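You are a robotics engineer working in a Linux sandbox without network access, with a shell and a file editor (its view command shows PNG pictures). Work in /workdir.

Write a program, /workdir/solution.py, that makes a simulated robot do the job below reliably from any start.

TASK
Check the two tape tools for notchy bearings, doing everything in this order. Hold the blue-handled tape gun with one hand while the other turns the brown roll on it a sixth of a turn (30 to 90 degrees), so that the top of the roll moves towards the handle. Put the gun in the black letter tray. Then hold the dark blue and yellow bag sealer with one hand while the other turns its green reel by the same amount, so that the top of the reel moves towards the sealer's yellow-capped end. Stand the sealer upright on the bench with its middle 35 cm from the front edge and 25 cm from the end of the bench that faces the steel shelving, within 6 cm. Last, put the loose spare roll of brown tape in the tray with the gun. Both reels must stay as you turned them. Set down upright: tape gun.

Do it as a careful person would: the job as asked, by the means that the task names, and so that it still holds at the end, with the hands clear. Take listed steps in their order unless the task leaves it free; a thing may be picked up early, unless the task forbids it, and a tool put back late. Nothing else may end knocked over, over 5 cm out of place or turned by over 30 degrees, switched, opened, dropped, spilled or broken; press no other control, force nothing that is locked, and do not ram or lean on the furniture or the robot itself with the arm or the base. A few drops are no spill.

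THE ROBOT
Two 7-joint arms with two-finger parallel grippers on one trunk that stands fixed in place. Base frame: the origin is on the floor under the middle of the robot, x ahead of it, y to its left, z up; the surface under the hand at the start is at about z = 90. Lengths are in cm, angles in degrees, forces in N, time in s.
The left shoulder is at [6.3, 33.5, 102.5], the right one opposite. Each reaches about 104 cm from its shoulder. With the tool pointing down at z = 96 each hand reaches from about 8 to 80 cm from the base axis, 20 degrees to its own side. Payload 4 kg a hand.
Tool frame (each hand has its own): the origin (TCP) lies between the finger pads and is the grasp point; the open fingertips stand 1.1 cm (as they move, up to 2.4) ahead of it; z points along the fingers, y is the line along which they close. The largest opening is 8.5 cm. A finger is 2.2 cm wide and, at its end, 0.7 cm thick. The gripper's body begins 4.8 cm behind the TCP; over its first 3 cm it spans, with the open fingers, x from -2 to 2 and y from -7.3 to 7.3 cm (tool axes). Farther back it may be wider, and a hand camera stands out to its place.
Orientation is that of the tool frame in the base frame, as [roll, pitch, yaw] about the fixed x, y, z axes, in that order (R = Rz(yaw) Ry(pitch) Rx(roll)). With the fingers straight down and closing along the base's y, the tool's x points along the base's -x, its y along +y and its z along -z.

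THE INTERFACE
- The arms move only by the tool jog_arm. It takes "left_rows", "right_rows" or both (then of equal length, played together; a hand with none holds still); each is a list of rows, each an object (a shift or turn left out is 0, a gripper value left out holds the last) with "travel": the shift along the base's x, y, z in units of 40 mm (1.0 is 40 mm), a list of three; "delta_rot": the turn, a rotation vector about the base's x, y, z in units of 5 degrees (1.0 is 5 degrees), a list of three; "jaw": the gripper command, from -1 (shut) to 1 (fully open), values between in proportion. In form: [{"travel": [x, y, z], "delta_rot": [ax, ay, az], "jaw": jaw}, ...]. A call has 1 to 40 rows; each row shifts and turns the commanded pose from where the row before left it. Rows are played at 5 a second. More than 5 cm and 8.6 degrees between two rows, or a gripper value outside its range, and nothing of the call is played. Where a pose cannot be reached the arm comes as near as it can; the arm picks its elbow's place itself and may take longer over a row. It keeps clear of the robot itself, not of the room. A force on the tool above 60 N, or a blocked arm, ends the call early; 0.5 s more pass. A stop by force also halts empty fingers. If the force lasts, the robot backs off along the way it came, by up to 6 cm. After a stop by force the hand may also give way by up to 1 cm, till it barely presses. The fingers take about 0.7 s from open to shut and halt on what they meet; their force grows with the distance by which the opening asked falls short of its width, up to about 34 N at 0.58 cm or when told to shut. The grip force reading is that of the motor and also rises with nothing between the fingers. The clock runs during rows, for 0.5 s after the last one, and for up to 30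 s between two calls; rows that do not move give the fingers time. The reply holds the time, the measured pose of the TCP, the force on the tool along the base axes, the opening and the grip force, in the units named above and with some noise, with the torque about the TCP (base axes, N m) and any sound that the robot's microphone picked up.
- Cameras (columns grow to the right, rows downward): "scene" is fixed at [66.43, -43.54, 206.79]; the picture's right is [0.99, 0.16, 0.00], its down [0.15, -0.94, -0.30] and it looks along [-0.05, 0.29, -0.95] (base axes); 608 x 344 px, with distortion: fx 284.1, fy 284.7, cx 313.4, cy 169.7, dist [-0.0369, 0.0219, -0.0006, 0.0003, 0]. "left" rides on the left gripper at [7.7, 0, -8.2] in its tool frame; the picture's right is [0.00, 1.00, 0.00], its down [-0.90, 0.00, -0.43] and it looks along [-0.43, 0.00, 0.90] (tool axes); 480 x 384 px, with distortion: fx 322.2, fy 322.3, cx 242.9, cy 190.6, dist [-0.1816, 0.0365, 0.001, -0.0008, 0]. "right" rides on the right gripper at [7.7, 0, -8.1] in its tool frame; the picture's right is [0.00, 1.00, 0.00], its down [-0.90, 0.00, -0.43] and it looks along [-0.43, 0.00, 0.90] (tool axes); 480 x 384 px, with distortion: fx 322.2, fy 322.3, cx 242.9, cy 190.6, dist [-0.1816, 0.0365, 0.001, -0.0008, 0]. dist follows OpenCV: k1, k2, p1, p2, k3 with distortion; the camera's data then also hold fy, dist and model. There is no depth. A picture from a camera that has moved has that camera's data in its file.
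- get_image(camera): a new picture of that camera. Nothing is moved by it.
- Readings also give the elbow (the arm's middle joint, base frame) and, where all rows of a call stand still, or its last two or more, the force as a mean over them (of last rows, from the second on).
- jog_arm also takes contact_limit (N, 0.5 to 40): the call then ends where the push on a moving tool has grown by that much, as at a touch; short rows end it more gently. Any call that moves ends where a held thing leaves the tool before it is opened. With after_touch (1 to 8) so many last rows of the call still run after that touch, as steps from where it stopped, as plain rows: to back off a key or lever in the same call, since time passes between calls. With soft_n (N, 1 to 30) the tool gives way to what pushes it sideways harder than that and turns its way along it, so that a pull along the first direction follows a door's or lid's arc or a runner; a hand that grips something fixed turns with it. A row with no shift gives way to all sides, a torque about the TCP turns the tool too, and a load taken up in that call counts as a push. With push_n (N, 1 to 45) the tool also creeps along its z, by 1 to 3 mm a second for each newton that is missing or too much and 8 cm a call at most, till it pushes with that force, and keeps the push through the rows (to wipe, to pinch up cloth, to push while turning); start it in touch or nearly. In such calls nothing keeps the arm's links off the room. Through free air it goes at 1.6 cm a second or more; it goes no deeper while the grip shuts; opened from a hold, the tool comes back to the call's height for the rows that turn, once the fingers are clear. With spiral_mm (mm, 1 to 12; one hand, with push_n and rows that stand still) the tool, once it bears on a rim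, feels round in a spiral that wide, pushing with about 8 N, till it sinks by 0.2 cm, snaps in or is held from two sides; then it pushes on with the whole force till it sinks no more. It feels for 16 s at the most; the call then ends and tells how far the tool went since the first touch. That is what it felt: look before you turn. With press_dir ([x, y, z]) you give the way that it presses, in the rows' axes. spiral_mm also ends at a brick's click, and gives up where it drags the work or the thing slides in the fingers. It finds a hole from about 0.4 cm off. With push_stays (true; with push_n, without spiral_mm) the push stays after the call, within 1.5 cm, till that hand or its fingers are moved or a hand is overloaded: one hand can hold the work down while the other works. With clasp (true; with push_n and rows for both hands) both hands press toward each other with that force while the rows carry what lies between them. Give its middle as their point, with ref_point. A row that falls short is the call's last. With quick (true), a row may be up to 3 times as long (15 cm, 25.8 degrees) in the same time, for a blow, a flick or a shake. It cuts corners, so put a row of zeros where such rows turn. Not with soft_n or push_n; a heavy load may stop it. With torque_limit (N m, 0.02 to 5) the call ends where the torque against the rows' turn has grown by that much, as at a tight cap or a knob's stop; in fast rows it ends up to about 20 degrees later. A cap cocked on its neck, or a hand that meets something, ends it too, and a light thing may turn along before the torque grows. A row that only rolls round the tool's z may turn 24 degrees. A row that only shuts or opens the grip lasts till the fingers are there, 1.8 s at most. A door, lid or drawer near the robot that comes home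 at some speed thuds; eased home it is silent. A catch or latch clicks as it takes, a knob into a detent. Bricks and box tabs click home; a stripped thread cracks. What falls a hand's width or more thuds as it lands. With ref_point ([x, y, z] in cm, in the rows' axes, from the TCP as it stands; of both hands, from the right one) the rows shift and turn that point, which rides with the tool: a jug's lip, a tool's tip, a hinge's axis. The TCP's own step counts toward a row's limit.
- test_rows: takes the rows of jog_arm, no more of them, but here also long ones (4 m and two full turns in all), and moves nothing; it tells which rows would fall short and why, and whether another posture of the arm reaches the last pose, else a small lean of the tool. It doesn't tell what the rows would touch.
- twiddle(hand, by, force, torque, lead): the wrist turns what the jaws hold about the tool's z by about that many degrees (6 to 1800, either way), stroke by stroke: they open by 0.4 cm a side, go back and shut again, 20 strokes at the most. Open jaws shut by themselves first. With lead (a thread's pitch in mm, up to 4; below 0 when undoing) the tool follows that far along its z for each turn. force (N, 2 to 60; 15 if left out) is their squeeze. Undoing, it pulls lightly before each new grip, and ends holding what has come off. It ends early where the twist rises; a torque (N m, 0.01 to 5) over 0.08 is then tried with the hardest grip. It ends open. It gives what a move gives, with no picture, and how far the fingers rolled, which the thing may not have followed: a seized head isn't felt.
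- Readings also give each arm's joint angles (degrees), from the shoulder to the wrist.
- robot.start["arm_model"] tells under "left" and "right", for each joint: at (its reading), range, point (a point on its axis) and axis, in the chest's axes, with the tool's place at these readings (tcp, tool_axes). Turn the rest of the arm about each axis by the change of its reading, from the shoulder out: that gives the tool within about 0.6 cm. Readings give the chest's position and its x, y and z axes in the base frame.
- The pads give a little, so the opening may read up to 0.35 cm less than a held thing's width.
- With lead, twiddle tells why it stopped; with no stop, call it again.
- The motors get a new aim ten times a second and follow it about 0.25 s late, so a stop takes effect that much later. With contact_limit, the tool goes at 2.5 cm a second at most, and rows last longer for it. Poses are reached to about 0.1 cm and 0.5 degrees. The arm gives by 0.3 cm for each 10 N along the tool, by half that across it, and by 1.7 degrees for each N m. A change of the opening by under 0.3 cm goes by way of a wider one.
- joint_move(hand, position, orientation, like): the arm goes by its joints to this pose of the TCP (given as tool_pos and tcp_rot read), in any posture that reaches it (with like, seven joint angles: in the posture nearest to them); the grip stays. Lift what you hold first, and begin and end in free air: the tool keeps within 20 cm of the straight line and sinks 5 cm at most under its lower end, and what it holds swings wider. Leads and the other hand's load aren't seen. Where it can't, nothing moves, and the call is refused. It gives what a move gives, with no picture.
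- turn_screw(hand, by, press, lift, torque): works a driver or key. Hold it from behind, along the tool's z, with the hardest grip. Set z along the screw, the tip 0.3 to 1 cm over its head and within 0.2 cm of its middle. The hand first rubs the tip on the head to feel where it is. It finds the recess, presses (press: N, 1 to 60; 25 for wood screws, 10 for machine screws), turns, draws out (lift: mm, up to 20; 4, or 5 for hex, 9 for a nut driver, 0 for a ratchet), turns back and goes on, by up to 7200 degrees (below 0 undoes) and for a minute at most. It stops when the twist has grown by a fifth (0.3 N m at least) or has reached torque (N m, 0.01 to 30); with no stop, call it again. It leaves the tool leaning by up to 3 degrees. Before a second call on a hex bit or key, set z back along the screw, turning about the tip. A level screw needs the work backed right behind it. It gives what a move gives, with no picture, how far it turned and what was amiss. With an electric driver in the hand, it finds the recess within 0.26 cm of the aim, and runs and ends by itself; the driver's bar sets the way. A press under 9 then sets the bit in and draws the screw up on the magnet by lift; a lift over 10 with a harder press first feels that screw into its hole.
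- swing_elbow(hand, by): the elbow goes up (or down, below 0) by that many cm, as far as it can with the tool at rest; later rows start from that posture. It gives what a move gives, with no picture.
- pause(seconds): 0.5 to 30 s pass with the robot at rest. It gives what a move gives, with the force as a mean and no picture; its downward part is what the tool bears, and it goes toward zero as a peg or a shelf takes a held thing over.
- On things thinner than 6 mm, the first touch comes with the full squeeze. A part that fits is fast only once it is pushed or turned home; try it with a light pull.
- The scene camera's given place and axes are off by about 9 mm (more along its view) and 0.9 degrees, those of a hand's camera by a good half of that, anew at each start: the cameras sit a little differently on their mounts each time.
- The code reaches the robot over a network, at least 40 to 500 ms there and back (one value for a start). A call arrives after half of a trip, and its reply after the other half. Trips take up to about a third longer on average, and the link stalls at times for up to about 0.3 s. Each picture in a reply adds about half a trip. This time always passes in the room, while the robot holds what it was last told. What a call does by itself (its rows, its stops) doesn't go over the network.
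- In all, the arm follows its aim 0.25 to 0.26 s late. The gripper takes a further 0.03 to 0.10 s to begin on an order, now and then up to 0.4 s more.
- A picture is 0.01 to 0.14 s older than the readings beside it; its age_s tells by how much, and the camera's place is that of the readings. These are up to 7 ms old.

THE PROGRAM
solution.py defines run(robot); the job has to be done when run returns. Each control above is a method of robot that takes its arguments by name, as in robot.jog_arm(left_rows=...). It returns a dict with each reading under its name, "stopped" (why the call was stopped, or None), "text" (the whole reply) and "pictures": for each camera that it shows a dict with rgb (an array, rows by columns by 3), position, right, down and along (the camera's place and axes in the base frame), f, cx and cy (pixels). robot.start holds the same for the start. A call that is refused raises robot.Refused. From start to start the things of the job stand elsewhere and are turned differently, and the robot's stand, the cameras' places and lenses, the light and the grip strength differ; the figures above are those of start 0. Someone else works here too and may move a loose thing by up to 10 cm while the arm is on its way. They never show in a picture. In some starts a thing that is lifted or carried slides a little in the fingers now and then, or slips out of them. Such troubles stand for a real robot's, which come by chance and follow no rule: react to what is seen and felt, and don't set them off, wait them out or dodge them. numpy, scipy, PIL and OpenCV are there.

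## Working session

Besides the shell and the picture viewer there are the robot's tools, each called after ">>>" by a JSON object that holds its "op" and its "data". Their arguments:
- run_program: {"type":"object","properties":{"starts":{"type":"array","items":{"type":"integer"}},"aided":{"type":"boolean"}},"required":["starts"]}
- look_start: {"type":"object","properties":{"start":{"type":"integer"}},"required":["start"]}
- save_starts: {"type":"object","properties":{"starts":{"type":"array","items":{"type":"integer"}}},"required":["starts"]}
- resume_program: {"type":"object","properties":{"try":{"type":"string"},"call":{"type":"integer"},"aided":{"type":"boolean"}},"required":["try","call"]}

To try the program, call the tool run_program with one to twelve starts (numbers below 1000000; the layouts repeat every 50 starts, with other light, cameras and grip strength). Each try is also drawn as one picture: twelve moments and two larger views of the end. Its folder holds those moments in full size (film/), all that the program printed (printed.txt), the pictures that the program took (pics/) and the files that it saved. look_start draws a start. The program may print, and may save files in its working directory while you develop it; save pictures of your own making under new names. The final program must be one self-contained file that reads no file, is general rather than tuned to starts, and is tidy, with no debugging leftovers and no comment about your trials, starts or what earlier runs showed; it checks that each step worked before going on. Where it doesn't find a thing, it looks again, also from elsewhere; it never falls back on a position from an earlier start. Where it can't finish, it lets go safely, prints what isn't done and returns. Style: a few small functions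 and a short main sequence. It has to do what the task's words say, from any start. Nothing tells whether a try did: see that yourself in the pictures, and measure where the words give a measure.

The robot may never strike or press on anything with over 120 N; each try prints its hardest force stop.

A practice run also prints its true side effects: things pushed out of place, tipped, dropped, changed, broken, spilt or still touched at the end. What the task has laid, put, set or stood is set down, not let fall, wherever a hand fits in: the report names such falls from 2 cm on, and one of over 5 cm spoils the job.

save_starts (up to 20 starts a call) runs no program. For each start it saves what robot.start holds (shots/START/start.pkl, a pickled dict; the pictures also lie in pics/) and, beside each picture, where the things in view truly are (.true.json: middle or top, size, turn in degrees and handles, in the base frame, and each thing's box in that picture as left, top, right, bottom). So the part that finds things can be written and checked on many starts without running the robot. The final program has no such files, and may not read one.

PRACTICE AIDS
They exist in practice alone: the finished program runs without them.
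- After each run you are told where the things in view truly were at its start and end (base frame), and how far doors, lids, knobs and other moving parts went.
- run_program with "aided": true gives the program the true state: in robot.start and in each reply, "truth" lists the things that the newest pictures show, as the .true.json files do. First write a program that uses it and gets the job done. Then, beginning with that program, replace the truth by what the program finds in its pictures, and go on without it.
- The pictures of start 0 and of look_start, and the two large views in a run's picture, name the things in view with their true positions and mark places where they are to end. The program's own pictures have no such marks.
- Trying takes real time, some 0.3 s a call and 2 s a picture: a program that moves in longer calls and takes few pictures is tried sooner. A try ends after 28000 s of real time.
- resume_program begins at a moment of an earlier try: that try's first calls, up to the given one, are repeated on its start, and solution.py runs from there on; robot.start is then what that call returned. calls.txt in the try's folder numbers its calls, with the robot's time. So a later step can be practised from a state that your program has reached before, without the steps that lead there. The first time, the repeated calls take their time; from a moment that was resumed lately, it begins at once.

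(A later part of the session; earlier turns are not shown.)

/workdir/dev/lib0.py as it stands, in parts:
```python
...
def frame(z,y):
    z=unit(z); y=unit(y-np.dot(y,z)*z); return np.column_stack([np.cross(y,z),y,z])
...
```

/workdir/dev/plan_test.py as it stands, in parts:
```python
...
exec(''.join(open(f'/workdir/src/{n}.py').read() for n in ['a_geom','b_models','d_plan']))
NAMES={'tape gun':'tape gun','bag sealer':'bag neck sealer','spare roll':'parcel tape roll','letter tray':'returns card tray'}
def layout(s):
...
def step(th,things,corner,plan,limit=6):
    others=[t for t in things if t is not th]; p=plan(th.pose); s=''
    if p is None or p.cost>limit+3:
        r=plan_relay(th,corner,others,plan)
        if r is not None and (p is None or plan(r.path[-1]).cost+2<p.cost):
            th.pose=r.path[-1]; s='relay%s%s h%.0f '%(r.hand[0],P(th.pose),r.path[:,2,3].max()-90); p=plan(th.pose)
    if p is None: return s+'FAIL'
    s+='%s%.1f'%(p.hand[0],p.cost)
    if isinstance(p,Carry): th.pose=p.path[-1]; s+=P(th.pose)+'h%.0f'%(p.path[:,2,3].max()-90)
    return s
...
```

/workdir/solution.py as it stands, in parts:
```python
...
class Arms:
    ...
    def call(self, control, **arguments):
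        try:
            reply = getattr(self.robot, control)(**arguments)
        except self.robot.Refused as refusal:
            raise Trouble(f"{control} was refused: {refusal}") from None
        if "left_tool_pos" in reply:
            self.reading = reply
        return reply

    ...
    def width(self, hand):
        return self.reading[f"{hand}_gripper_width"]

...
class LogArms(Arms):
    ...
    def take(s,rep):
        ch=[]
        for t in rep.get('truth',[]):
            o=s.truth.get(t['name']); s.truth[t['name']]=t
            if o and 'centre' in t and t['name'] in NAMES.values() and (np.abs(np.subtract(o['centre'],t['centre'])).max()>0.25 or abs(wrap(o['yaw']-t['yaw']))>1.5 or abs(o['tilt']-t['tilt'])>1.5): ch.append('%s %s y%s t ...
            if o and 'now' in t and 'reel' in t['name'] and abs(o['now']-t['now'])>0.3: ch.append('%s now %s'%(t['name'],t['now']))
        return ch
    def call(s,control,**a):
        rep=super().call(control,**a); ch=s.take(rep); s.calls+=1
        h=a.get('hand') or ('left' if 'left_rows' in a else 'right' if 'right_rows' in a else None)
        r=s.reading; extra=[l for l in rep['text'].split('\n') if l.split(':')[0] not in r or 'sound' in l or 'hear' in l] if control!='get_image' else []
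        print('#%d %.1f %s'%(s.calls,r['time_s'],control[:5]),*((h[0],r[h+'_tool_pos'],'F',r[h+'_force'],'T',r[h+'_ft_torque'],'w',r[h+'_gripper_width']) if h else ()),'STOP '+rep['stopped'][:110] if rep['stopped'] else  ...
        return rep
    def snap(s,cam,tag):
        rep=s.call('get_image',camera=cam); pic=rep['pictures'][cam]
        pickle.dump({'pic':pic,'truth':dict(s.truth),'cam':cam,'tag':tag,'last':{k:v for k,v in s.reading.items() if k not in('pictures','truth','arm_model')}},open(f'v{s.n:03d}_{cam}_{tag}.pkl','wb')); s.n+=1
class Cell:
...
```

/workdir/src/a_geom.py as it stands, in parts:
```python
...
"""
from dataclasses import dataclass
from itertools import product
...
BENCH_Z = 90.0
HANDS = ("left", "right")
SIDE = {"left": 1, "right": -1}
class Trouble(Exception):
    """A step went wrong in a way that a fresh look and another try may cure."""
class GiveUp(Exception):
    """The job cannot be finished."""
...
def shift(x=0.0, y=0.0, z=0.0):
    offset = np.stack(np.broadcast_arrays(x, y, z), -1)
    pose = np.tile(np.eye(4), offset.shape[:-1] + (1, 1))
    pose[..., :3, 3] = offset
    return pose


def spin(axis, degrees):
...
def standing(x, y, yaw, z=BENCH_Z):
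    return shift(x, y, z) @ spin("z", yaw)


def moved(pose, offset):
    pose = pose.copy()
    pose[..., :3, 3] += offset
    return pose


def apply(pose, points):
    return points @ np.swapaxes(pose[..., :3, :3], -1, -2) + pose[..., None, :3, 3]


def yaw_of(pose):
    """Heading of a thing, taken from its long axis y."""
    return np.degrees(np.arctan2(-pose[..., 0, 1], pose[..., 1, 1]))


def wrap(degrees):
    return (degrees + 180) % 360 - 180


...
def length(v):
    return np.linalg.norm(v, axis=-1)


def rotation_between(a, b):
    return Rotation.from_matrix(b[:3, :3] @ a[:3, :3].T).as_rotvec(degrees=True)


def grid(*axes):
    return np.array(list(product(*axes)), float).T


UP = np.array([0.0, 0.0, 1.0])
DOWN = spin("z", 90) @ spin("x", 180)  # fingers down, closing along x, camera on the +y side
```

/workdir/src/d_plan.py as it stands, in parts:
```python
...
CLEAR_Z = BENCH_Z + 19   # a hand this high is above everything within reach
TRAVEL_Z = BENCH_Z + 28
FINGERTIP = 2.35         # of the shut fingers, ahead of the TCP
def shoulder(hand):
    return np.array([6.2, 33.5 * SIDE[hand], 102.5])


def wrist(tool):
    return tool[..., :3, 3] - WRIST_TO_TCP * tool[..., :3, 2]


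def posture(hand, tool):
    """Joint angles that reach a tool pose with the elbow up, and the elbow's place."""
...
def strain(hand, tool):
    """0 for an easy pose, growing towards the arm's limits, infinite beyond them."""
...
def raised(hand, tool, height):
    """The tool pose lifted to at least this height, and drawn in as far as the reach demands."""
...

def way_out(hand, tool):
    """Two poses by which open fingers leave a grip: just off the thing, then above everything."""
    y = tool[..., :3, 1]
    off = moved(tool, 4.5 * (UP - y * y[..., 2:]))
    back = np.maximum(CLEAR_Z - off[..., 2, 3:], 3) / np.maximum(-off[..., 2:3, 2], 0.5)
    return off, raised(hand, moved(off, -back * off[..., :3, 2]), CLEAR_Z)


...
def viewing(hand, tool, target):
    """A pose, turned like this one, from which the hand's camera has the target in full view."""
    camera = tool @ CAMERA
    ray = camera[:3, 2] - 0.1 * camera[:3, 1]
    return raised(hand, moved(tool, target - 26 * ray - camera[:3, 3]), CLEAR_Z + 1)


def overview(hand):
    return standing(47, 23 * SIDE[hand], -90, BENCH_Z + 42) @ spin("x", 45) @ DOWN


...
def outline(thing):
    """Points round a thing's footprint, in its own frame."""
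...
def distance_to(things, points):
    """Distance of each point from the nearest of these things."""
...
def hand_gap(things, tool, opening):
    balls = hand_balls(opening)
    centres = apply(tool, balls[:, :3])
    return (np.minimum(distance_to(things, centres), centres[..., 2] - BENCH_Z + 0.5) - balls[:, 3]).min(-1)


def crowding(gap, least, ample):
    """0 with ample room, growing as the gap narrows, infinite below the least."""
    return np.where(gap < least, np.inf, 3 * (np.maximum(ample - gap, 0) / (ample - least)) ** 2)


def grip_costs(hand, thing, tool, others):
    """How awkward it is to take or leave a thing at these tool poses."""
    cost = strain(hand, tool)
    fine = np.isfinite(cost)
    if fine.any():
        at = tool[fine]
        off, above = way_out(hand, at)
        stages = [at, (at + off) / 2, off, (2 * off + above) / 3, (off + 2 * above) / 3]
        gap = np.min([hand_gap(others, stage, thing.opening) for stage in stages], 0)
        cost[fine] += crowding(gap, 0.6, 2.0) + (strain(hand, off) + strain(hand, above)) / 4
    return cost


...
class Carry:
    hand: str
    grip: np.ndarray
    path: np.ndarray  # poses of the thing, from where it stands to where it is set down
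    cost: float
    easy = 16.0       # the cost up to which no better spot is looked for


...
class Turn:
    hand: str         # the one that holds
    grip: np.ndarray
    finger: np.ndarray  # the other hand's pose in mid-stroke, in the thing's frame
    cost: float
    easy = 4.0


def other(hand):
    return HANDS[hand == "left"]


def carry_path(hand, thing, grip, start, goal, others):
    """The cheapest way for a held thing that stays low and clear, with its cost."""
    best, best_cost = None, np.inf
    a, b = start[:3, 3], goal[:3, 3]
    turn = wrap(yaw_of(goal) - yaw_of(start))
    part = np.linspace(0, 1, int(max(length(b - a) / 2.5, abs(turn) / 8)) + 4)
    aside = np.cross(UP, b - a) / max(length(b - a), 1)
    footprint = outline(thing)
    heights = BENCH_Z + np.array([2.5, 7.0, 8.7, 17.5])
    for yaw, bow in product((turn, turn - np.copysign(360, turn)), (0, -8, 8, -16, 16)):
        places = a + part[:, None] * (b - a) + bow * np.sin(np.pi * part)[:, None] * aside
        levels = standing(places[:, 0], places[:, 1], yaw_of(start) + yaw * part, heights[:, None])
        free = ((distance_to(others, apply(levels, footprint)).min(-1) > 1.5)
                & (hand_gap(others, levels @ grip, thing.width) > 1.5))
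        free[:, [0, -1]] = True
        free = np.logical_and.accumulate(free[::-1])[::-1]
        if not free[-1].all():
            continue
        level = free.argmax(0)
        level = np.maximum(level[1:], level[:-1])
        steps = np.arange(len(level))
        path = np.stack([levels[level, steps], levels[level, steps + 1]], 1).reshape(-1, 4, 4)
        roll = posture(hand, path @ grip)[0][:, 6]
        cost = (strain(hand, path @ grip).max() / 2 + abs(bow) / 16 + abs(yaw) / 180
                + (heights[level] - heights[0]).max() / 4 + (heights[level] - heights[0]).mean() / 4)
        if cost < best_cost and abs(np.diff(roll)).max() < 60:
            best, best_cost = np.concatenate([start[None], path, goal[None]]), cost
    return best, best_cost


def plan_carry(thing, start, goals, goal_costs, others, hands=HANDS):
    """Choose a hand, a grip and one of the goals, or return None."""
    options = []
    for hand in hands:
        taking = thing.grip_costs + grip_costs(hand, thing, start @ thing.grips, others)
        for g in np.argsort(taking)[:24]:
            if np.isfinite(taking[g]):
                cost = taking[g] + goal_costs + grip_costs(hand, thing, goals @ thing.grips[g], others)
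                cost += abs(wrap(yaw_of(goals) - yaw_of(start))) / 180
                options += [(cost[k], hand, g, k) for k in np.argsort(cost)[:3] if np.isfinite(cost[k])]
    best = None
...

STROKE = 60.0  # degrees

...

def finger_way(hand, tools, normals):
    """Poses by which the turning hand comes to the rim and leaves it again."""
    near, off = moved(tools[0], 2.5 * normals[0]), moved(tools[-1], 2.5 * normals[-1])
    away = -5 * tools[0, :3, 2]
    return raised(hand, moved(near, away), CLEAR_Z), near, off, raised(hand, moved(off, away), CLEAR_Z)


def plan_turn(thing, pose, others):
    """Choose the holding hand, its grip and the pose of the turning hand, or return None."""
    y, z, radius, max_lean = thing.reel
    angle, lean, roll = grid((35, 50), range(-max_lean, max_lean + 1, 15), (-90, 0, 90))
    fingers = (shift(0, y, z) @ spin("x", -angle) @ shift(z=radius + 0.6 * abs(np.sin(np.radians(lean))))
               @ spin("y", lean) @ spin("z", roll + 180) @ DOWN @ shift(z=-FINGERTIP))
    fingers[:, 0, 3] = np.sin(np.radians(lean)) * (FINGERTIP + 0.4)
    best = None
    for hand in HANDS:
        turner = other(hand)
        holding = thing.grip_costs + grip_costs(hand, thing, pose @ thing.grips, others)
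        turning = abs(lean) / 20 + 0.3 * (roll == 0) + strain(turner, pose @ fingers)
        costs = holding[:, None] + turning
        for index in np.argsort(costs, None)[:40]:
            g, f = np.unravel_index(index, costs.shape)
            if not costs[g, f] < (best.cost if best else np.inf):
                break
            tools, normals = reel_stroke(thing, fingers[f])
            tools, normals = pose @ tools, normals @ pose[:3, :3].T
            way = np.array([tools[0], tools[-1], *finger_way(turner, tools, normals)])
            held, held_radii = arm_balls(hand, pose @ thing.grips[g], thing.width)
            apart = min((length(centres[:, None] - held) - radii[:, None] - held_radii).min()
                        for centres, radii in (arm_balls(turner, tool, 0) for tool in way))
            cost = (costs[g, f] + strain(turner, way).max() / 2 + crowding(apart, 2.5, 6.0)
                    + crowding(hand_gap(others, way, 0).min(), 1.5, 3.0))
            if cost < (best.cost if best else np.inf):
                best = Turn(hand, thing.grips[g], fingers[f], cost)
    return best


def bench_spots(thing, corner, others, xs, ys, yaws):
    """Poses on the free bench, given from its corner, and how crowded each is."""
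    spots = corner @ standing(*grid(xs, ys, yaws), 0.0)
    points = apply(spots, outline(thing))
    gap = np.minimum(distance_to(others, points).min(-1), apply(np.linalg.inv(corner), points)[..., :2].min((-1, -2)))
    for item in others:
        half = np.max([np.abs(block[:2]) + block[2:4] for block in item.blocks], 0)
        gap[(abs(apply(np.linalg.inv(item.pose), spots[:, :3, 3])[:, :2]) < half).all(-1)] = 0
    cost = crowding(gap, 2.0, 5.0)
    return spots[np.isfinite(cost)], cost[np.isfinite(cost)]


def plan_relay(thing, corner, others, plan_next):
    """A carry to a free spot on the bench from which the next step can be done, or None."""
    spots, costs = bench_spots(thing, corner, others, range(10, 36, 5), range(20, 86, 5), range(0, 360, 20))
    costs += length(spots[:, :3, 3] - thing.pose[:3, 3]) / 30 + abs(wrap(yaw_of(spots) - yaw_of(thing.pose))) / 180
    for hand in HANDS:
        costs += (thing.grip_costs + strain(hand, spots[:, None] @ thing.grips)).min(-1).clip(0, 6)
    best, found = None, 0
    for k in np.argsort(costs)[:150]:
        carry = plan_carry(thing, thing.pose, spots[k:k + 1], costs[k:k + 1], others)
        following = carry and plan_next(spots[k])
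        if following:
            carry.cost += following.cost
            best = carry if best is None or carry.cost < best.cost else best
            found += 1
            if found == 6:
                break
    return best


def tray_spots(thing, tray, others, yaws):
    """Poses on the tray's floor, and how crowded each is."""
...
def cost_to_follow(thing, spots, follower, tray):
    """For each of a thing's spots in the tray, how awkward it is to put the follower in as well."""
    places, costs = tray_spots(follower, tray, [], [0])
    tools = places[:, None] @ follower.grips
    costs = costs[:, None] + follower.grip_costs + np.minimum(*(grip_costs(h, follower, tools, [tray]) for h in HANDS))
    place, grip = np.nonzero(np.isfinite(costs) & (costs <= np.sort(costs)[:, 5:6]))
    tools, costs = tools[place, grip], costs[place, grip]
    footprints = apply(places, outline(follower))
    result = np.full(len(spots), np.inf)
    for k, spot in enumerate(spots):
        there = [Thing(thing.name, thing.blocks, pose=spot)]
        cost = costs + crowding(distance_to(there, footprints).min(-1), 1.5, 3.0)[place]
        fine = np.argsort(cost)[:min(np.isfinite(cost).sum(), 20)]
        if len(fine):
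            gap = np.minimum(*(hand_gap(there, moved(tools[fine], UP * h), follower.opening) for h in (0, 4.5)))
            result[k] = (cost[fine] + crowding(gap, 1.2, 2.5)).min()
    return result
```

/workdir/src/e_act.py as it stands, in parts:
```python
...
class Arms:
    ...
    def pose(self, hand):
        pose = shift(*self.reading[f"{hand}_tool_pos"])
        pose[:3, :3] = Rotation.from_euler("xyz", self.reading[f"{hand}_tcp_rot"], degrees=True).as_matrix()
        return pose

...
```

```bash
cd /workdir && cp -r src src_old && sed -i 's/^from dataclasses import dataclass$/from dataclasses import dataclass, replace/' src/a_geom.py && cat > src/b_models.py <<'E'
# ---------------------------------------------------------------- the things

@dataclass
class Grip:
    """Tool poses, in a thing's frame, that hold it by one of its parts."""
    pose: np.ndarray
    cost: np.ndarray
    width: float          # between the pads
    opening: float        # of the fingers on the way in and out
    lifts: bool = True    # or only slides the thing over the bench

    def __getitem__(self, index):
        return replace(self, pose=self.pose[index], cost=self.cost[index])


@dataclass
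class Reel:
    y: float
    z: float
    radius: float
    max_lean: int         # sideways, of a finger on its rim
    push: float           # that keeps the finger from slipping
    lost: float           # degrees of a stroke that only bend the arms
    turned: float = 0.0


@dataclass(eq=False)
class Thing:
    """A thing's shape in its own frame (origin under its middle) and where it was last seen."""
    name: str
    blocks: list          # upright rounded boxes round it: x, y, half x, half y, corner radius, top
    grips: tuple = ()
    weight: float = 0.0
    reel: Reel = None
    pose: np.ndarray = None


def tape_gun():
    """The roll is at +y and the handle, which slopes by 14 degrees, at -y."""
    tilt = np.array([10, 22, 35, 50])
    camera_away = np.where(tilt < 30, 180, 0)  # an upright hand has no room for it over the roll
    head = shift(-0.4, 1.9, 7.2 - tilt / 80) @ spin("x", tilt) @ spin("z", camera_away) @ DOWN
    head = Grip(head, abs(tilt - 40) / 25, width=5.65, opening=8.5)
    tilt, lean = grid((0, 12, 25, 35, 45, 55), (-40, -30, -15, 0, 15, 30, 40))
    camera_away = np.where(tilt < 20, 180, 0)
    handle = (shift(0, -3.1, 4.1) @ spin("x", 14) @ shift(y=-0.6 * (tilt == 0)) @ spin("y", lean)
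              @ spin("x", tilt - 14) @ spin("z", camera_away) @ DOWN @ shift(z=-0.5))
    handle = Grip(handle, 1 + abs(tilt - 30) / 25 + abs(lean) / 15, width=2.95, opening=6.0, lifts=False)
    return Thing("tape gun", blocks=[(0, 6, 3.3, 6.5, 0.5, 15.1), (0, -6, 1.7, 5.7, 0.5, 6.5)],
                 grips=(head, handle), weight=4.2, reel=Reel(8.3, 10.2, 4.1, max_lean=30, push=11, lost=8))


def bag_sealer():
    """The reel is at +y and the yellow cap at -y."""
    tilt, way = grid((-10, 10, 25, 40), (0, 180))
    plates = shift(0, -1.0, 11.8 + np.maximum(tilt - 10, 0) / 50) @ spin("z", way) @ spin("x", tilt) @ DOWN
    return Thing("bag sealer", blocks=[(0, 0.85, 1.8, 12.25, 0.3, 15.4), (0, -1.4, 3.85, 10, 0.3, 7.0)],
                 grips=(Grip(plates, abs(tilt - 10) / 25, width=2.1, opening=6.0),),
                 weight=7.2, reel=Reel(9.05, 9.5, 4.0, max_lean=15, push=6, lost=2))


def spare_roll():
    """It is held by its wall, with one finger in the core."""
    tilt, way, around = grid((10, 25, 40), (0, 180), range(0, 360, 30))
    wall = spin("z", around) @ shift(4.55, 0, 3.6) @ spin("z", way) @ spin("x", tilt) @ DOWN @ shift(z=-0.4)
    return Thing("spare roll", blocks=[(0, 0, 5.4, 5.4, 5.4, 4.8)],
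                 grips=(Grip(wall, abs(tilt - 10) / 15, width=1.7, opening=4.2),), weight=1.5)


def letter_tray():
    walls = [(x, 0, 0.4, 17.25, 0, 6.5) for x in (-12.4, 12.4)]
    walls += [(0, y, 12.75, 0.4, 0, 6.5) for y in (-16.9, 16.9)]
    return Thing("letter tray", blocks=walls)


TRAY_FLOOR = np.array([12.0, 16.5, 0.4])  # half sizes and height of the floor inside


E
python - <<'E'
import re
p='/workdir/src/d_plan.py'; s=open(p).read()
s=s.replace('''def way_out(hand, tool):''','''def eased(hand, tool):
    """The tool pose, drawn in towards the shoulder until the arm has some play."""
    inward = (shoulder(hand) - wrist(tool)) * (1, 1, 0)
    steps = np.arange(25.0)
    tools = moved(np.tile(tool, (25, 1, 1)), steps[:, None] * inward / length(inward))
    return tools[np.argmin(strain(hand, tools) + 0.08 * steps)]


def way_out(hand, tool):''')
s=s.replace('''    return raised(hand, moved(tool, target - 26 * ray - camera[:3, 3]), CLEAR_Z + 1)''','''    return eased(hand, raised(hand, moved(tool, target - 28 * ray - camera[:3, 3]), CLEAR_Z + 1))''')
s=s.replace('''def grip_costs(hand, thing, tool, others):
    """How awkward it is to take or leave a thing at these tool poses."""
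    cost = strain(hand, tool)''','''def grip_costs(hand, poses, grip, others):
    """How awkward it is to take or leave a thing that stands at these poses."""
    tool = poses @ grip.pose
    cost = strain(hand, tool)''')
s=s.replace("hand_gap(others, stage, thing.opening) for stage in stages","hand_gap(others, stage, grip.opening) for stage in stages")
s=s.replace("    grip: np.ndarray\n","    grip: Grip\n")
a=s.index('def carry_path'); b=s.index('STROKE = ')
s=s[:a]+'''def carry_path(hand, thing, grip, start, goal, others):
    """The cheapest way for a held thing that stays low and clear, with its cost."""
    best, best_cost = None, np.inf
    a, b = start[:3, 3], goal[:3, 3]
    turn = wrap(yaw_of(goal) - yaw_of(start))
    part = np.linspace(0, 1, int(max(length(b - a) / 2.5, abs(turn) / 8)) + 4)
    aside = np.cross(UP, b - a) / max(length(b - a), 1)
    footprint = outline(thing)
    heights = BENCH_Z + np.array([2.5, 7.5, 9.2, 18.0] if grip.lifts else [0.6])
    for yaw, bow in product((turn, turn - np.copysign(360, turn)), (0, -8, 8, -16, 16)):
        places = a + part[:, None] * (b - a) + bow * np.sin(np.pi * part)[:, None] * aside
        levels = standing(places[:, 0], places[:, 1], yaw_of(start) + yaw * part, heights[:, None])
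        gaps = np.minimum(distance_to(others, apply(levels, footprint)).min(-1),
                          hand_gap(others, levels @ grip.pose, grip.width))
        free = gaps > np.minimum(2.0, gaps[0, [0, -1]].min() - 0.3).clip(0.8)
        free = np.logical_and.accumulate(free[::-1])[::-1]
        if not free[-1].all():
            continue
        level = free.argmax(0)
        level = np.maximum(level[1:], level[:-1])
        steps = np.arange(len(level))
        path = np.stack([levels[level, steps], levels[level, steps + 1]], 1).reshape(-1, 4, 4)
        roll = posture(hand, path @ grip.pose)[0][:, 6]
        cost = (strain(hand, path @ grip.pose).max() / 2 + abs(bow) / 16 + abs(yaw) / 180
                + (heights[level] - heights[0]).max() / 4 + (heights[level] - heights[0]).mean() / 4)
        if cost < best_cost and abs(np.diff(roll)).max() < 60:
            best, best_cost = np.concatenate([start[None], path, goal[None]]), cost
    return best, best_cost


def plan_carry(thing, start, goals, goal_costs, others):
    """Choose a hand, a grip and one of the goals, or return None."""
    options = []
    goal_costs = goal_costs + abs(wrap(yaw_of(goals) - yaw_of(start))) / 180
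    for hand, grips in product(HANDS, thing.grips):
        if not grips.lifts and max(start[2, 3], goals[:, 2, 3].max()) > BENCH_Z + 0.1:
            continue
        taking = grips.cost + grip_costs(hand, start, grips, others)
        for g in np.argsort(taking)[:min(24, np.isfinite(taking).sum())]:
            cost = taking[g] + goal_costs + grip_costs(hand, goals, grips[g], others)
            options += [(cost[k], hand, grips[g], goals[k]) for k in np.argsort(cost)[:3] if np.isfinite(cost[k])]
    best = None
    for rank, (cost, hand, grip, goal) in enumerate(sorted(options, key=lambda option: option[0])[:30]):
        if best and rank > 5:
            break
        path, path_cost = carry_path(hand, thing, grip, start, goal, others)
        if path is not None and (best is None or cost + path_cost < best.cost):
            best = Carry(hand, grip, path, cost + path_cost)
    return best


'''+s[b:]
a=s.index('STROKE = '); b=s.index('def finger_way')
s=s[:a]+'''WANTED_TURN = 60.0  # degrees


def reel_stroke(reel, finger, degrees):
    """The way of a shut fingertip that rolls the reel's top towards -y: tool poses and the rim's
    normals, in the thing's frame. The tip bears with one edge, then flat, then with the other edge."""
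    middle = np.arctan2(finger[1, 3] - reel.y, finger[2, 3] - reel.z)
    tangent = np.array([0, np.cos(middle), -np.sin(middle)])
    flat = 1.1 * abs(tangent @ finger[:3, 0]) + 0.7 * abs(tangent @ finger[:3, 1])
    along = np.linspace(1, -1, 9) * reel.radius * np.radians(degrees + reel.lost) / 2
    angle = middle + (along - along.clip(-flat, flat)) / reel.radius
    normals = np.stack([0 * angle, np.sin(angle), np.cos(angle)], -1)
    offsets = reel.radius * (normals - normals[4]) + along.clip(-flat, flat)[:, None] * tangent
    return moved(np.tile(finger, (9, 1, 1)), offsets), normals


'''+s[b:]
a=s.index('def plan_turn'); b=s.index('def bench_spots')
s=s[:a]+'''def plan_turn(thing, pose, others):
    """Choose the holding hand, its grip and the pose of the turning hand, or return None."""
    reel = thing.reel
    angle, lean, roll = grid((35, 50), range(-reel.max_lean, reel.max_lean + 1, 15), (-90, 0, 90))
    fingers = (shift(0, reel.y, reel.z) @ spin("x", -angle) @ shift(z=reel.radius + 0.6 * abs(np.sin(np.radians(lean))))
               @ spin("y", lean) @ spin("z", roll + 180) @ DOWN @ shift(z=-FINGERTIP))
    fingers[:, 0, 3] = np.sin(np.radians(lean)) * (FINGERTIP + 0.4)
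    best = None
    for hand, grips in product(HANDS, thing.grips):
        turner = other(hand)
        holding = grips.cost + grip_costs(hand, pose, grips, others)
        costs = holding[:, None] + abs(lean) / 20 + 0.3 * (roll == 0) + strain(turner, pose @ fingers)
        for index in np.argsort(costs, None)[:40]:
            g, f = np.unravel_index(index, costs.shape)
            if not costs[g, f] < (best.cost if best else np.inf):
                break
            tools, normals = reel_stroke(reel, fingers[f], WANTED_TURN)
            tools, normals = pose @ tools, normals @ pose[:3, :3].T
            way = np.array([tools[0], tools[-1], *finger_way(turner, tools, normals)])
            held, held_radii = arm_balls(hand, pose @ grips.pose[g], grips.width)
            apart = min((length(centres[:, None] - held) - radii[:, None] - held_radii).min()
                        for centres, radii in (arm_balls(turner, tool, 0) for tool in way))
            cost = (costs[g, f] + strain(turner, way).max() / 2 + crowding(apart, 2.5, 6.0)
                    + crowding(hand_gap(others, way, 0).min(), 1.5, 3.0))
            if cost < (best.cost if best else np.inf):
                best = Turn(hand, grips[g], fingers[f], cost)
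    return best


'''+s[b:]
s=s.replace('''        costs += (thing.grip_costs + strain(hand, spots[:, None] @ thing.grips)).min(-1).clip(0, 6)''','''        costs += (thing.grips[0].cost + strain(hand, spots[:, None] @ thing.grips[0].pose)).min(-1).clip(0, 6)''')
s=s.replace('''    tools = places[:, None] @ follower.grips
    costs = costs[:, None] + follower.grip_costs + np.minimum(*(grip_costs(h, follower, tools, [tray]) for h in HANDS))
''','''    grips = follower.grips[0]
    costs = costs[:, None] + grips.cost + np.minimum(*(grip_costs(h, places[:, None], grips, [tray]) for h in HANDS))
''').replace("tools, costs = tools[place, grip], costs[place, grip]","tools, costs = places[place] @ grips.pose[grip], costs[place, grip]").replace("follower.opening","grips.opening").replace("there = [Thing(thing.name, thing.blocks, pose=spot)]","there = [replace(thing, pose=spot)]")
open(p,'w').write(s)
E
sed -i "s/    s+='%s%.1f'%(p.hand\[0\],p.cost)/    s+='%s%s%.1f'%(p.hand[0],'' if p.grip.lifts else 'H',p.cost)/; s/s='relay%s%s h%.0f '%(r.hand\[0\],/s='relay%s%s%s h%.0f '%(r.hand[0],'' if r.grip.lifts else 'H',/; s/,9))\$/,13))/" dev/plan_test.py
export OMP_NUM_THREADS=1; (python dev/plan_test.py 'range(0,50,2)' > /tmp/p0.txt 2>&1 &  python dev/plan_test.py 'range(1,50,2)' > /tmp/p1.txt 2>&1; wait); sort -n /tmp/p0.txt /tmp/p1.txt
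```

```text
0 r1.0 | r7.3(84,1,-50)h9 | l2.3 | r4.7(70,-30,105)h9 | l4.0(74,6,180)h9 1s
1 r0.5 | r8.8(76,7,-27)h9 | l0.8 | r4.1(70,-30,135)h8 | r8.1(82,-7,103)h9 1s
2 r2.1 | relayr(60,-20,-140) h2 r9.0(90,-3,-80)h9 | relayl(55,25,180) h2 l0.0 | r5.4(80,-30,120)h8 | relayl(60,-5,40) h2 l7.0(86,7,90)h9 9s
3 r0.5 | r6.4(84,1,-50)h9 | l0.1 | relayl(50,25,140) h2 r4.2(70,-30,135)h8 | l4.4(74,6,90)h9 2s
4 r1.2 | r10.6(88,-2,-46)h9 | l0.9 | r5.1(75,-30,135)h9 | l7.9(86,13,84)h8 1s
5 r2.3 | r9.6(86,-1,-49)h9 | l2.1 | r4.1(75,-35,105)h9 | l7.5(83,14,171)h8 1s
6 r2.4 | relayr(60,-25,-160) h2 r9.0(92,-8,-80)h9 | l0.0 | r4.4(80,-35,120)h8 | r9.4(82,2,-90)h8 1s
7 relayr(55,-25,-160) h2 l1.5 | r9.1(92,-8,-80)h9 | l0.7 | r5.9(80,-35,120)h9 | l7.2(86,1,90)h9 2s
8 r1.4 | relayr(65,-20,-100) h2 l9.6(88,17,-136)h9 | l1.7 | r3.6(80,-30,105)h9 | relayr(60,-10,-100) h2 l8.1(91,27,-86)h9 6s
9 r0.9 | relayr(55,-20,-160) h2 l6.6(87,6,-110)h9 | l0.6 | r6.1(75,-30,150)h9 | r5.1(79,-2,120)h9 2s
10 r0.6 | r6.0(80,-5,-58)h9 | l0.0 | r5.0(70,-30,120)h9 | r4.5(70,-1,122)h9 1s
11 r0.5 | r7.3(87,-7,-70)h9 | relayl(60,10,180) h2 l0.6 | r4.4(75,-35,135)h8 | l5.5(79,1,-120)h9 1s
12 r0.7 | r9.5(81,7,-37)h9 | l0.6 | relayl(50,-15,-140) h8 r0.7(70,-30,-120)h2 | relayl(55,10,80) h2 r10.4(88,-0,23)h9 10s
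13 r2.3 | relayrH(65,-20,-100) h1 l8.2(84,26,-47)h9 | l0.1 | r3.8(75,-25,150)h9 | l8.2(85,16,53)h8 2s
14 r0.6 | r6.8(72,11,-19)h9 | relayl(50,30,180) h2 l0.0 | r4.9(70,-25,165)h9 | l5.9(80,3,91)h9 2s
15 r2.8 | r6.0(84,-4,-50)h9 | l0.0 | r4.5(70,-35,150)h9 | l4.3(74,1,-150)h9 1s
16 r0.6 | r13.1(86,2,-32)h8 | relayl(50,10,180) h2 l0.1 | r4.1(75,-35,90)h8 | relayr(65,-10,-60) h2 r9.0(88,-10,-52)h9 18s
17 r1.3 | r6.9(87,3,-70)h9 | l1.3 | relayl(55,5,160) h2 r1.8(75,-25,120)h2 | l4.9(79,11,-150)h9 2s
18 r0.5 | r7.3(73,14,-15)h9 | l0.0 | relayl(55,0,180) h2 r1.6(70,-25,150)h2 | l6.4(81,6,155)h9 2s
19 r2.8 | relayr(60,-20,-160) h2 l7.8(81,6,-145)h9 | l1.8 | r4.3(75,-25,90)h8 | relayl(50,15,60) h2 l8.7(84,16,55)h8 19s
20 r0.6 | r5.8(82,-7,-70)h8 | l1.7 | r4.0(70,-35,135)h9 | l5.1(74,1,-90)h9 1s
21 r0.8 | relayr(55,0,-20) h2 r6.5(87,3,-70)h9 | l5.6 | relayl(55,5,140) h8 r1.6(75,-25,120)h2 | l4.8(79,11,150)h9 3s
22 r0.5 | r10.9(89,-2,-39)h9 | relayl(50,15,180) h2 l0.1 | r4.5(75,-30,105)h9 | l7.5(85,12,61)h8 1s
23 r0.4 | r7.1(87,3,-70)h9 | relayl(55,35,160) h2 l0.1 | r5.7(75,-25,150)h9 | l5.0(79,11,-120)h9 2s
24 r0.6 | r8.8(79,-1,-37)h9 | l2.1 | relayl(60,20,120) h2 r5.0(75,-35,120)h9 | r8.9(85,-14,143)h9 2s
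25 r1.5 | r8.2(77,6,-31)h9 | relayl(45,15,180) h2 l0.1 | r4.1(70,-30,150)h9 | relayr(50,-15,20) h2 l7.5(83,-4,89)h9 6s
26 r0.5 | r6.9(87,-2,-70)h9 | relayl(55,30,160) h2 l0.1 | r5.0(75,-30,135)h9 | l4.8(79,6,-60)h9 2s
27 relayr(50,-30,-160) h2 l1.9 | l9.5(79,-1,-163)h9 | l0.8 | r4.1(75,-35,120)h8 | relayr(60,-5,-80) h2 l7.1(87,6,-83)h9 9s
28 relayr(60,-20,-160) h2 l1.6 | r7.5(87,-2,-70)h9 | l0.9 | r4.6(75,-30,150)h8 | l4.7(79,6,120)h9 3s
29 r2.7 | r7.1(87,-7,-70)h9 | relayl(50,25,180) h2 l0.0 | r4.7(75,-35,135)h9 | l5.4(79,1,90)h9 2s
30 r0.8 | relayr(55,-20,-160) h2 l6.7(87,6,-110)h9 | l1.5 | relayl(50,20,180) h2 r2.8(75,-30,150)h2 | r5.8(79,-2,-30)h9 3s
31 r2.4 | r8.1(80,-3,-40)h9 | l0.2 | r6.2(75,-35,105)h9 | r8.5(82,-13,-150)h9 1s
32 r2.4 | r6.2(84,-4,-50)h9 | l0.9 | r3.6(70,-35,120)h8 | r4.2(74,1,120)h9 1s
33 r0.9 | relayr(60,-25,-120) h2 r6.2(87,-2,-70)h9 | relayl(50,20,180) h2 l0.0 | r4.6(75,-30,135)h9 | l4.8(79,6,-120)h9 3s
34 rH1.2 | r8.6(86,7,-71)h9 | l0.0 | r4.6(75,-25,150)h9 | l4.3(78,14,-91)h9 1s
35 r0.5 | r9.1(78,15,-29)h9 | l0.0 | r4.4(75,-25,135)h8 | relayr(60,-5,20) h2 l6.8(85,7,11)h9 13s
36 rH2.5 | relayrH(60,-25,-160) h1 l6.5(87,6,-110)h9 | l0.6 | r4.2(75,-30,135)h8 | r5.9(79,-2,30)h9 1s
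37 rH5.0 | relayrH(75,-25,-20) h1 r9.6(84,14,-44)h9 | l0.8 | r4.9(80,-35,120)h9 | l7.4(88,4,-124)h9 1s
38 r0.7 | r9.2(74,6,-17)h9 | relayl(50,25,160) h2 l0.1 | r4.3(70,-35,150)h8 | r8.6(83,-6,-177)h9 1s
39 r1.8 | r10.5(69,6,-23)h9 | l0.1 | r4.4(70,-35,135)h9 | l5.9(76,-2,177)h9 1s
40 r0.5 | r6.9(74,17,-30)h9 | l0.6 | r3.4(70,-30,150)h8 | l4.6(80,8,-160)h9 1s
41 r2.3 | r6.3(87,-7,-70)h8 | relayl(50,20,180) h2 l0.0 | r4.3(75,-35,135)h8 | l5.8(79,1,180)h9 2s
42 r0.4 | r7.1(87,3,-70)h9 | l0.9 | r3.9(75,-25,135)h9 | l4.4(79,11,-150)h9 1s
43 r0.7 | relayr(55,-15,-160) h2 l7.3(80,7,-151)h9 | relayl(55,5,140) h8 l0.9 | r1.6(75,-25,120)h2 | l7.6(85,18,79)h9 3s
44 r0.9 | relayr(50,-30,180) h2 l9.5(82,-3,-147)h9 | l1.9 | r3.7(75,-35,105)h8 | l8.8(87,6,83)h9 2s
45 rH2.5 | relayr(55,-10,-160) h2 l6.6(89,4,-120)h9 | relayl(60,5,180) h8 l0.6 | r2.7(75,-30,135)h2 | r4.9(79,-2,90)h9 2s
46 r2.0 | r8.6(81,8,-39)h9 | l0.0 | r4.3(75,-30,105)h9 | relayr(50,-15,20) h2 l7.7(86,-3,81)h9 8s
47 relayrH(55,5,-0) h1 r0.7 | relayr(55,-20,-160) h2 l12.7(86,18,-142)h18 | l1.3 | r2.6(80,-30,120)h2 | relayl(65,0,20) h2 l7.6(92,28,28)h9 23s
48 r0.7 | r6.3(87,3,-70)h8 | relayl(55,30,160) h2 l0.1 | r4.9(75,-25,135)h8 | l4.5(79,11,-30)h9 2s
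49 relayr(60,-15,-160) h2 l1.3 | l8.8(86,10,-132)h9 | l0.9 | relayl(55,-5,180) h8 r1.9(80,-30,120)h2 | relayl(65,5,20) h2 l8.6(89,20,38)h9 17s
```

```bash
cd /workdir && python - <<'E'
p='/workdir/src/d_plan.py'; s=open(p).read()
s=s.replace("    path: np.ndarray  # poses of the thing, from where it stands to where it is set down\n","    goal: np.ndarray  # the pose in which the thing is set down\n")
s=s.replace("best = Carry(hand, grip, path, cost + path_cost)","best = Carry(hand, grip, goal, cost + path_cost)")
s=s.replace("best, best_cost = np.concatenate([start[None], path, goal[None]]), cost","best, best_cost = path, cost")
s=s.replace("    easy = 4.0","    easy = 7.0")
open(p,'w').write(s)
p='/workdir/dev/plan_test.py'; s=open(p).read()
s=s.replace("r.path[-1]","r.goal").replace("p.path[-1]","p.goal").replace("r.path[:,2,3].max()-90","0").replace("p.path[:,2,3].max()-90","0")
open(p,'w').write(s)
E
cat > src/e_act.py <<'E'
# ---------------------------------------------------------------- the arms

class Arms:
    """The robot's controls in terms of poses, with its latest readings."""

    def __init__(self, robot):
        self.robot = robot
        self.reading = robot.start

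    def call(self, control, **arguments):
        try:
            reply = getattr(self.robot, control)(**arguments)
        except self.robot.Refused as refusal:
            raise Trouble(f"{control} was refused: {refusal}") from None
        if "left_tool_pos" in reply:
            self.reading = reply
        return reply

    def pose(self, hand):
        pose = shift(*self.reading[f"{hand}_tool_pos"])
        pose[:3, :3] = Rotation.from_euler("xyz", self.reading[f"{hand}_tcp_rot"], degrees=True).as_matrix()
        return pose

    def is_at(self, hand, pose, within=1.0):
        at = self.pose(hand)
        return length(at[:3, 3] - pose[:3, 3]) < within and length(rotation_between(at, pose)) < 4 * within

    def width(self, hand):
        return self.reading[f"{hand}_gripper_width"]

    def force(self, hand):
        """The force on the hand, as a mean over a short rest."""
        return np.array(self.call("pause", seconds=0.5)[f"{hand}_force"])

    def fingers(self, hand, width):
        if width == 0 or abs(width - self.width(hand)) > 0.3:
            self.call("jog_arm", **{f"{hand}_rows": [{"jaw": float(np.clip(width / 4.26 - 1, -1, 1))}]})

    def jog(self, hand, poses, speed, start=None, **options):
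        """Move along straight legs at this speed in cm/s; return why the robot stopped, if it did."""
        rows, at = [], self.pose(hand) if start is None else start
        for pose in poses:
            travel, turn = pose[:3, 3] - at[:3, 3], rotation_between(at, pose)
            count = int(np.ceil(max(length(travel) / (speed / 5), length(turn) / min(8, speed * 0.7)) - 1e-6))
            rows += [{"travel": (travel / count / 4).tolist(), "delta_rot": (turn / count / 5).tolist()}
                     for _ in range(count)]
            at = pose
        for first in range(0, len(rows), 40):
            stopped = self.call("jog_arm", **{f"{hand}_rows": rows[first:first + 40]}, **options)["stopped"]
            if stopped:
                return stopped
        return None

    def follow(self, hand, poses, speed=15, **options):
        """Jog through these poses and make sure of having arrived."""
        stopped = self.jog(hand, poses, speed, **options)
        if stopped or not self.is_at(hand, poses[-1]):
            raise Trouble(f"the {hand} hand did not arrive: {stopped or 'out of reach'}")

    def swing(self, hand, goal):
        angles = Rotation.from_matrix(goal[:3, :3]).as_euler("xyz", degrees=True)
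        self.call("joint_move", hand=hand, position=goal[:3, 3].tolist(), orientation=angles.tolist(),
                  like=posture(hand, goal)[0].tolist())

    def travel(self, hand, goal):
        """Take an empty hand that is clear of the things to another such pose, by a way high over them."""
        if self.is_at(hand, goal, 0.5):
            return
        if self.pose(hand)[2, 3] < TRAVEL_Z - 1:
            self.jog(hand, [eased(hand, raised(hand, self.pose(hand), TRAVEL_Z))], 20)
        over = eased(hand, raised(hand, goal, TRAVEL_Z))
        try:
            self.swing(hand, over)
        except Trouble:
            self.swing(hand, overview(hand))
            self.swing(hand, over)
        if not self.is_at(hand, goal, 0.5):
            self.follow(hand, [goal], 20)

    def park(self, hand):
        self.travel(hand, standing(33, 47 * SIDE[hand], -90, TRAVEL_Z + 4) @ spin("x", 15) @ DOWN)


# ---------------------------------------------------------------- handling

def holds(arms, plan):
    return abs(arms.width(plan.hand) - plan.grip.width) < 0.45


def grasp(cell, thing, plan):
    """Bring the open fingers round the thing, with a last look on the way, and shut them."""
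    arms, hand, grip = cell.arms, plan.hand, plan.grip
    off, above = way_out(hand, thing.pose @ grip.pose)
    arms.follow(hand, [above])
    arms.fingers(hand, grip.opening)
    cell.confirm(thing, hand)
    arms.follow(hand, [off], 2.5, contact_limit=5)
    cell.confirm(thing, hand)
    arms.follow(hand, [thing.pose @ grip.pose], 2.5, contact_limit=7)
    arms.fingers(hand, 0)
    if not holds(arms, plan):
        raise Trouble(f"the fingers closed on {arms.width(hand):.1f} cm, not on the {thing.name}")


def release(arms, plan):
    """Open the fingers, unless they are shut on nothing, and draw the hand clear."""
    if arms.width(plan.hand) > 0.3:
        arms.fingers(plan.hand, max(plan.grip.opening, arms.width(plan.hand) + 1.5))
    off, above = way_out(plan.hand, arms.pose(plan.hand))
    arms.jog(plan.hand, [off], 8)
    arms.jog(plan.hand, [above], 15)


def set_down(arms, thing, plan, pose):
    """Lower the held thing until it is felt to stand, which must be at about this pose's height."""
    tool = pose @ plan.grip.pose
    touched = arms.jog(plan.hand, [moved(tool, -1.5 * UP)], 2, contact_limit=thing.weight + 2)
    if not touched or arms.pose(plan.hand)[2, 3] > tool[2, 3] + 3:
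        raise Trouble(f"the {thing.name} did not come to stand where it should")
    thing.pose = pose


def carry(cell, thing, plan):
    """Lift the held thing, take it to its goal leg by leg and set it down. If something goes
    wrong on the way, it is set down at the last free place."""
    arms, hand, grip = cell.arms, plan.hand, plan.grip
    path, _ = carry_path(hand, thing, grip, thing.pose, plan.goal, cell.besides(thing))
    if path is None:
        raise Trouble(f"there is no free way for the {thing.name}")
    behind = path[:1]
    try:
        arms.follow(hand, behind @ grip.pose, 5)
        for leg in np.array_split(path, len(path) // 8 + 1):
            cell.peek(hand, "held")
            arms.follow(hand, leg @ grip.pose, 12)
            behind = np.concatenate([behind, leg])
            if grip.lifts and -arms.force(hand)[2] < thing.weight / 2 - 1:
                raise Trouble(f"the {thing.name} has slid down in the fingers")
        cell.peek(hand, "over")
        set_down(arms, thing, plan, plan.goal)
    except Trouble:
        if arms.width(hand) > 0.3:
            back = behind[np.flatnonzero(behind[:, 2, 3] == path[0, 2, 3])[-1]:][::-1]
            arms.jog(hand, back @ grip.pose, 8)
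            set_down(arms, thing, plan, standing(*back[-1, :2, 3], yaw_of(back[-1]), thing.pose[2, 3]))
        raise


def bear_on(arms, hand, reel, tool, normal, idle):
    """Adjust the fingertip's push on the rim to well above what the reel's drag needs."""
    for _ in range(6):
        force = arms.force(hand) - idle
        push = force @ normal
        drag = length(force - push * normal)
        excess = push - np.clip(2.2 * drag, reel.push, 20)
        print("   reel push %.1f drag %.1f" % (push, drag))
        if abs(excess) < 1.5:
            return
        arms.jog(hand, [moved(tool, normal * np.clip(0.05 * excess, -0.3, 0.3))], 1, start=tool)
    raise Trouble("the fingertip does not bear steadily on the reel")


def turn_reel(cell, thing, plan):
    """Roll the reel with the free hand's shut fingertips, counting the turn as it goes."""
    arms, hand, reel = cell.arms, other(plan.hand), thing.reel
    degrees = WANTED_TURN - reel.turned
    tools, normals = reel_stroke(reel, plan.finger, degrees)
    tools, normals = thing.pose @ tools, normals @ thing.pose[:3, :3].T
    before, near, _, after = finger_way(hand, tools, normals)
    arms.travel(hand, before)
    cell.peek(hand, "before")
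    arms.fingers(hand, 0)
    normal = normals[0]
    try:
        arms.follow(hand, [near], 2.5, contact_limit=5)
        idle = arms.force(hand)
        if not arms.jog(hand, [moved(tools[0], -1.5 * normal)], 1, contact_limit=3):
            raise Trouble(f"the fingertips did not meet the reel of the {thing.name}")
        bear_on(arms, hand, reel, tools[0], normal, idle)
        for last, tool, normal in zip(tools, tools[1:], normals[1:]):
            arms.jog(hand, [tool], 1, start=last)
            reel.turned += degrees / (len(tools) - 1)
            bear_on(arms, hand, reel, tool, normal, idle)
    finally:
        arms.jog(hand, [moved(arms.pose(hand), 2.5 * normal)], 3)
        arms.jog(hand, [after], 15)
        arms.fingers(hand, 8.5)
        cell.peek(hand, "after")
        arms.park(hand)


# ---------------------------------------------------------------- the job

def choose(cell, thing, plan_for):
    """The plan for a step, or a carry to a better spot if the step is too awkward from here."""
    plan = plan_for(thing.pose)
    if plan is None or plan.cost > plan.easy:
        relay = plan_relay(thing, cell.corner, cell.besides(thing), plan_for)
        if relay and (plan is None or plan_for(relay.goal).cost < plan.cost - 3):
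            return relay
    if plan is None:
        raise Trouble(f"no hand can do this with the {thing.name} where it stands")
    return plan


def attempt(cell, thing, plan):
    """Look closely, take hold, turn or carry, let go and look at the outcome."""
    planned = thing.pose
    cell.arms.park(other(plan.hand))
    cell.look_at(thing, plan)
    if length(thing.pose[:3, 3] - planned[:3, 3]) > 2:
        return
    try:
        grasp(cell, thing, plan)
        (turn_reel if isinstance(plan, Turn) else carry)(cell, thing, plan)
    finally:
        release(cell.arms, plan)
    cell.look_at(thing, plan)


def perform(cell, thing, planner, done):
    """Work on a thing until the step is seen to be done, with a fresh survey after any trouble."""
    for _ in range(10):
        if done():
            return
        try:
            attempt(cell, thing, choose(cell, thing, planner()))
        except Trouble as trouble:
            print(f"Looking again, since {trouble}.")
            cell.survey()
    if not done():
        raise GiveUp(f"the {thing.name} could not be handled")


def check_reel(cell, thing):
    def planner():
        return lambda pose: plan_turn(thing, pose, cell.besides(thing))

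    perform(cell, thing, planner, lambda: thing.reel.turned > WANTED_TURN - 10)


def in_tray(thing, tray):
    points = apply(np.linalg.inv(tray.pose) @ thing.pose, outline(thing))
    return (abs(points[:, :2]) < TRAY_FLOOR[:2] + 2).all()


def put_in_tray(cell, thing, follower=None):
    def planner():
        rest = [t for t in cell.besides(thing) if t not in (cell.tray, follower)]
        spots, costs = tray_spots(thing, cell.tray, rest, range(0, 360, 10 if follower else 30))
        if follower:
            costs += cost_to_follow(thing, spots, follower, cell.tray).clip(0, 25)
        return lambda pose: plan_carry(thing, pose, spots, costs, cell.besides(thing))

    perform(cell, thing, planner, lambda: in_tray(thing, cell.tray))


def stand_on_bench(cell, thing, from_front, from_end):
    def planner():
        spots, costs = bench_spots(thing, cell.corner, cell.besides(thing), [from_front], [from_end], range(0, 360, 15))
        return lambda pose: plan_carry(thing, pose, spots, costs, cell.besides(thing))

    goal = cell.corner @ shift(from_front, from_end)
    perform(cell, thing, planner, lambda: length(thing.pose[:2, 3] - goal[:2, 3]) < 3)


def run(robot):
    cell = Cell(robot)
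    cell.survey()
    check_reel(cell, cell.gun)
    put_in_tray(cell, cell.gun, cell.roll)
    check_reel(cell, cell.sealer)
    stand_on_bench(cell, cell.sealer, 35, 25)
    put_in_tray(cell, cell.roll)
    cell.survey()
E
cat > dev/logarms.py <<'E'
import pickle
NAMES={'tape gun':'tape gun','bag sealer':'bag neck sealer','spare roll':'parcel tape roll','letter tray':'returns card tray'}
class LogArms(Arms):
    def __init__(s,robot):
        super().__init__(robot); s.truth={}; s.shown={}; s.n=0; s.calls=0; s.take(robot.start)
    def take(s,rep):
        ch=[]
        for t in rep.get('truth',[]):
            s.truth[t['name']]=t; o=s.shown.setdefault(t['name'],t)
            if 'centre' in t and t['name'] in NAMES.values() and (np.abs(np.subtract(o['centre'],t['centre'])).max()>0.25 or abs(wrap(o['yaw']-t['yaw']))>1.5 or abs(o['tilt']-t['tilt'])>1.5): ch.append('%s %s y%s t%s'%(t['name'][:8],t['centre'],t['yaw'],t['tilt'])); s.shown[t['name']]=t
            if 'now' in t and 'reel' in t['name'] and abs(o['now']-t['now'])>0.3: ch.append('%s now %s'%(t['name'],t['now'])); s.shown[t['name']]=t
        return ch
    def call(s,control,**a):
        s.calls+=1
        try: rep=super().call(control,**a)
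        except Trouble as e: print('#%d REFUSED'%s.calls,e,a); raise
        ch=s.take(rep)
        h=a.get('hand') or ('left' if 'left_rows' in a else 'right' if 'right_rows' in a else None) or getattr(s,'lasthand',None); s.lasthand=h
        r=s.reading
        print('#%d %.1f %s'%(s.calls,r['time_s'],control[:3]),*((h[0],np.round(r[h+'_tool_pos'],1).tolist(),'F',r[h+'_force'],'w',r[h+'_gripper_width']) if h and control!='get_image' else ()),'STOP '+rep['stopped'].split('):')[-1][:60] if rep['stopped'] else '',*['>>'+c for c in ch],*['%s=%s'%(k,str(v)[:90]) for k,v in rep.items() if not k.startswith(('left_','right_','chest','stopped','taken')) and k not in('text','time_s','truth','pictures')])
        return rep
    def snap(s,cam,tag):
        rep=s.call('get_image',camera=cam); s.keep(rep['pictures'][cam],cam,tag)
    def keep(s,pic,cam,tag):
        pickle.dump({'pic':pic,'truth':dict(s.truth),'cam':cam,'tag':tag,'last':{k:v for k,v in s.reading.items() if k not in('pictures','truth','arm_model')}},open(f'v{s.n:03d}_{cam}_{tag}.pkl','wb')); s.n+=1
E
cat > dev/truthcell.py <<'E'
class Cell:
    def __init__(s,robot):
        s.arms=LogArms(robot); s.things=s.gun,s.sealer,s.roll,s.tray=tape_gun(),bag_sealer(),spare_roll(),letter_tray()
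    def besides(s,t): return [x for x in s.things if x is not t]
    def update(s,things=None):
        for th in things or s.things:
            t=s.arms.truth[NAMES[th.name]]; th.pose=standing(t['centre'][0],t['centre'][1],t['yaw'],90.4 if t['foot_top_z'][0]>90.25 and th is not s.tray else 90.0)
            if t['tilt']>12: raise GiveUp('TIPPED '+str(t))
        b=s.arms.truth['packing bench end']['top']; s.corner=standing(b[0]-43.5,b[1]-21.5,0)
    def survey(s):
        for h in HANDS: s.arms.travel(h,overview(h)); s.arms.fingers(h,8.6)
        for c in('left','right','scene'): s.arms.snap(c,'survey')
        s.update()
    def look_at(s,thing,plan):
        print('LOOK',thing.name,type(plan).__name__,plan.hand,round(plan.cost,1),plan.grip.width,np.round(plan.goal[:3,3],1) if isinstance(plan,Carry) else '')
        s.arms.fingers(plan.hand,8.6)
        s.arms.travel(plan.hand,viewing(plan.hand,thing.pose@plan.grip.pose,thing.pose[:3,3]+UP*thing.blocks[0][5]*0.6))
        s.name=thing.name.split()[1]; s.arms.snap(plan.hand,'look-'+s.name); s.update([thing])
    def confirm(s,thing,hand):
        old=thing.pose; s.arms.snap(hand,'confirm-'+s.name); s.update([thing])
        if length(old[:3,3]-thing.pose[:3,3])>1: raise Trouble('it has been moved')
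    def peek(s,h,tag): s.arms.snap(h,tag+'-'+s.name)
E
cat > dev/build_aided.sh <<'E'
cd /workdir; cat src/a_geom.py src/b_models.py src/d_plan.py src/e_act.py dev/logarms.py dev/truthcell.py $@ > solution.py; python -c "import ast;ast.parse(open('solution.py').read())"
E
sh dev/build_aided.sh
```

```text
(no output)
```

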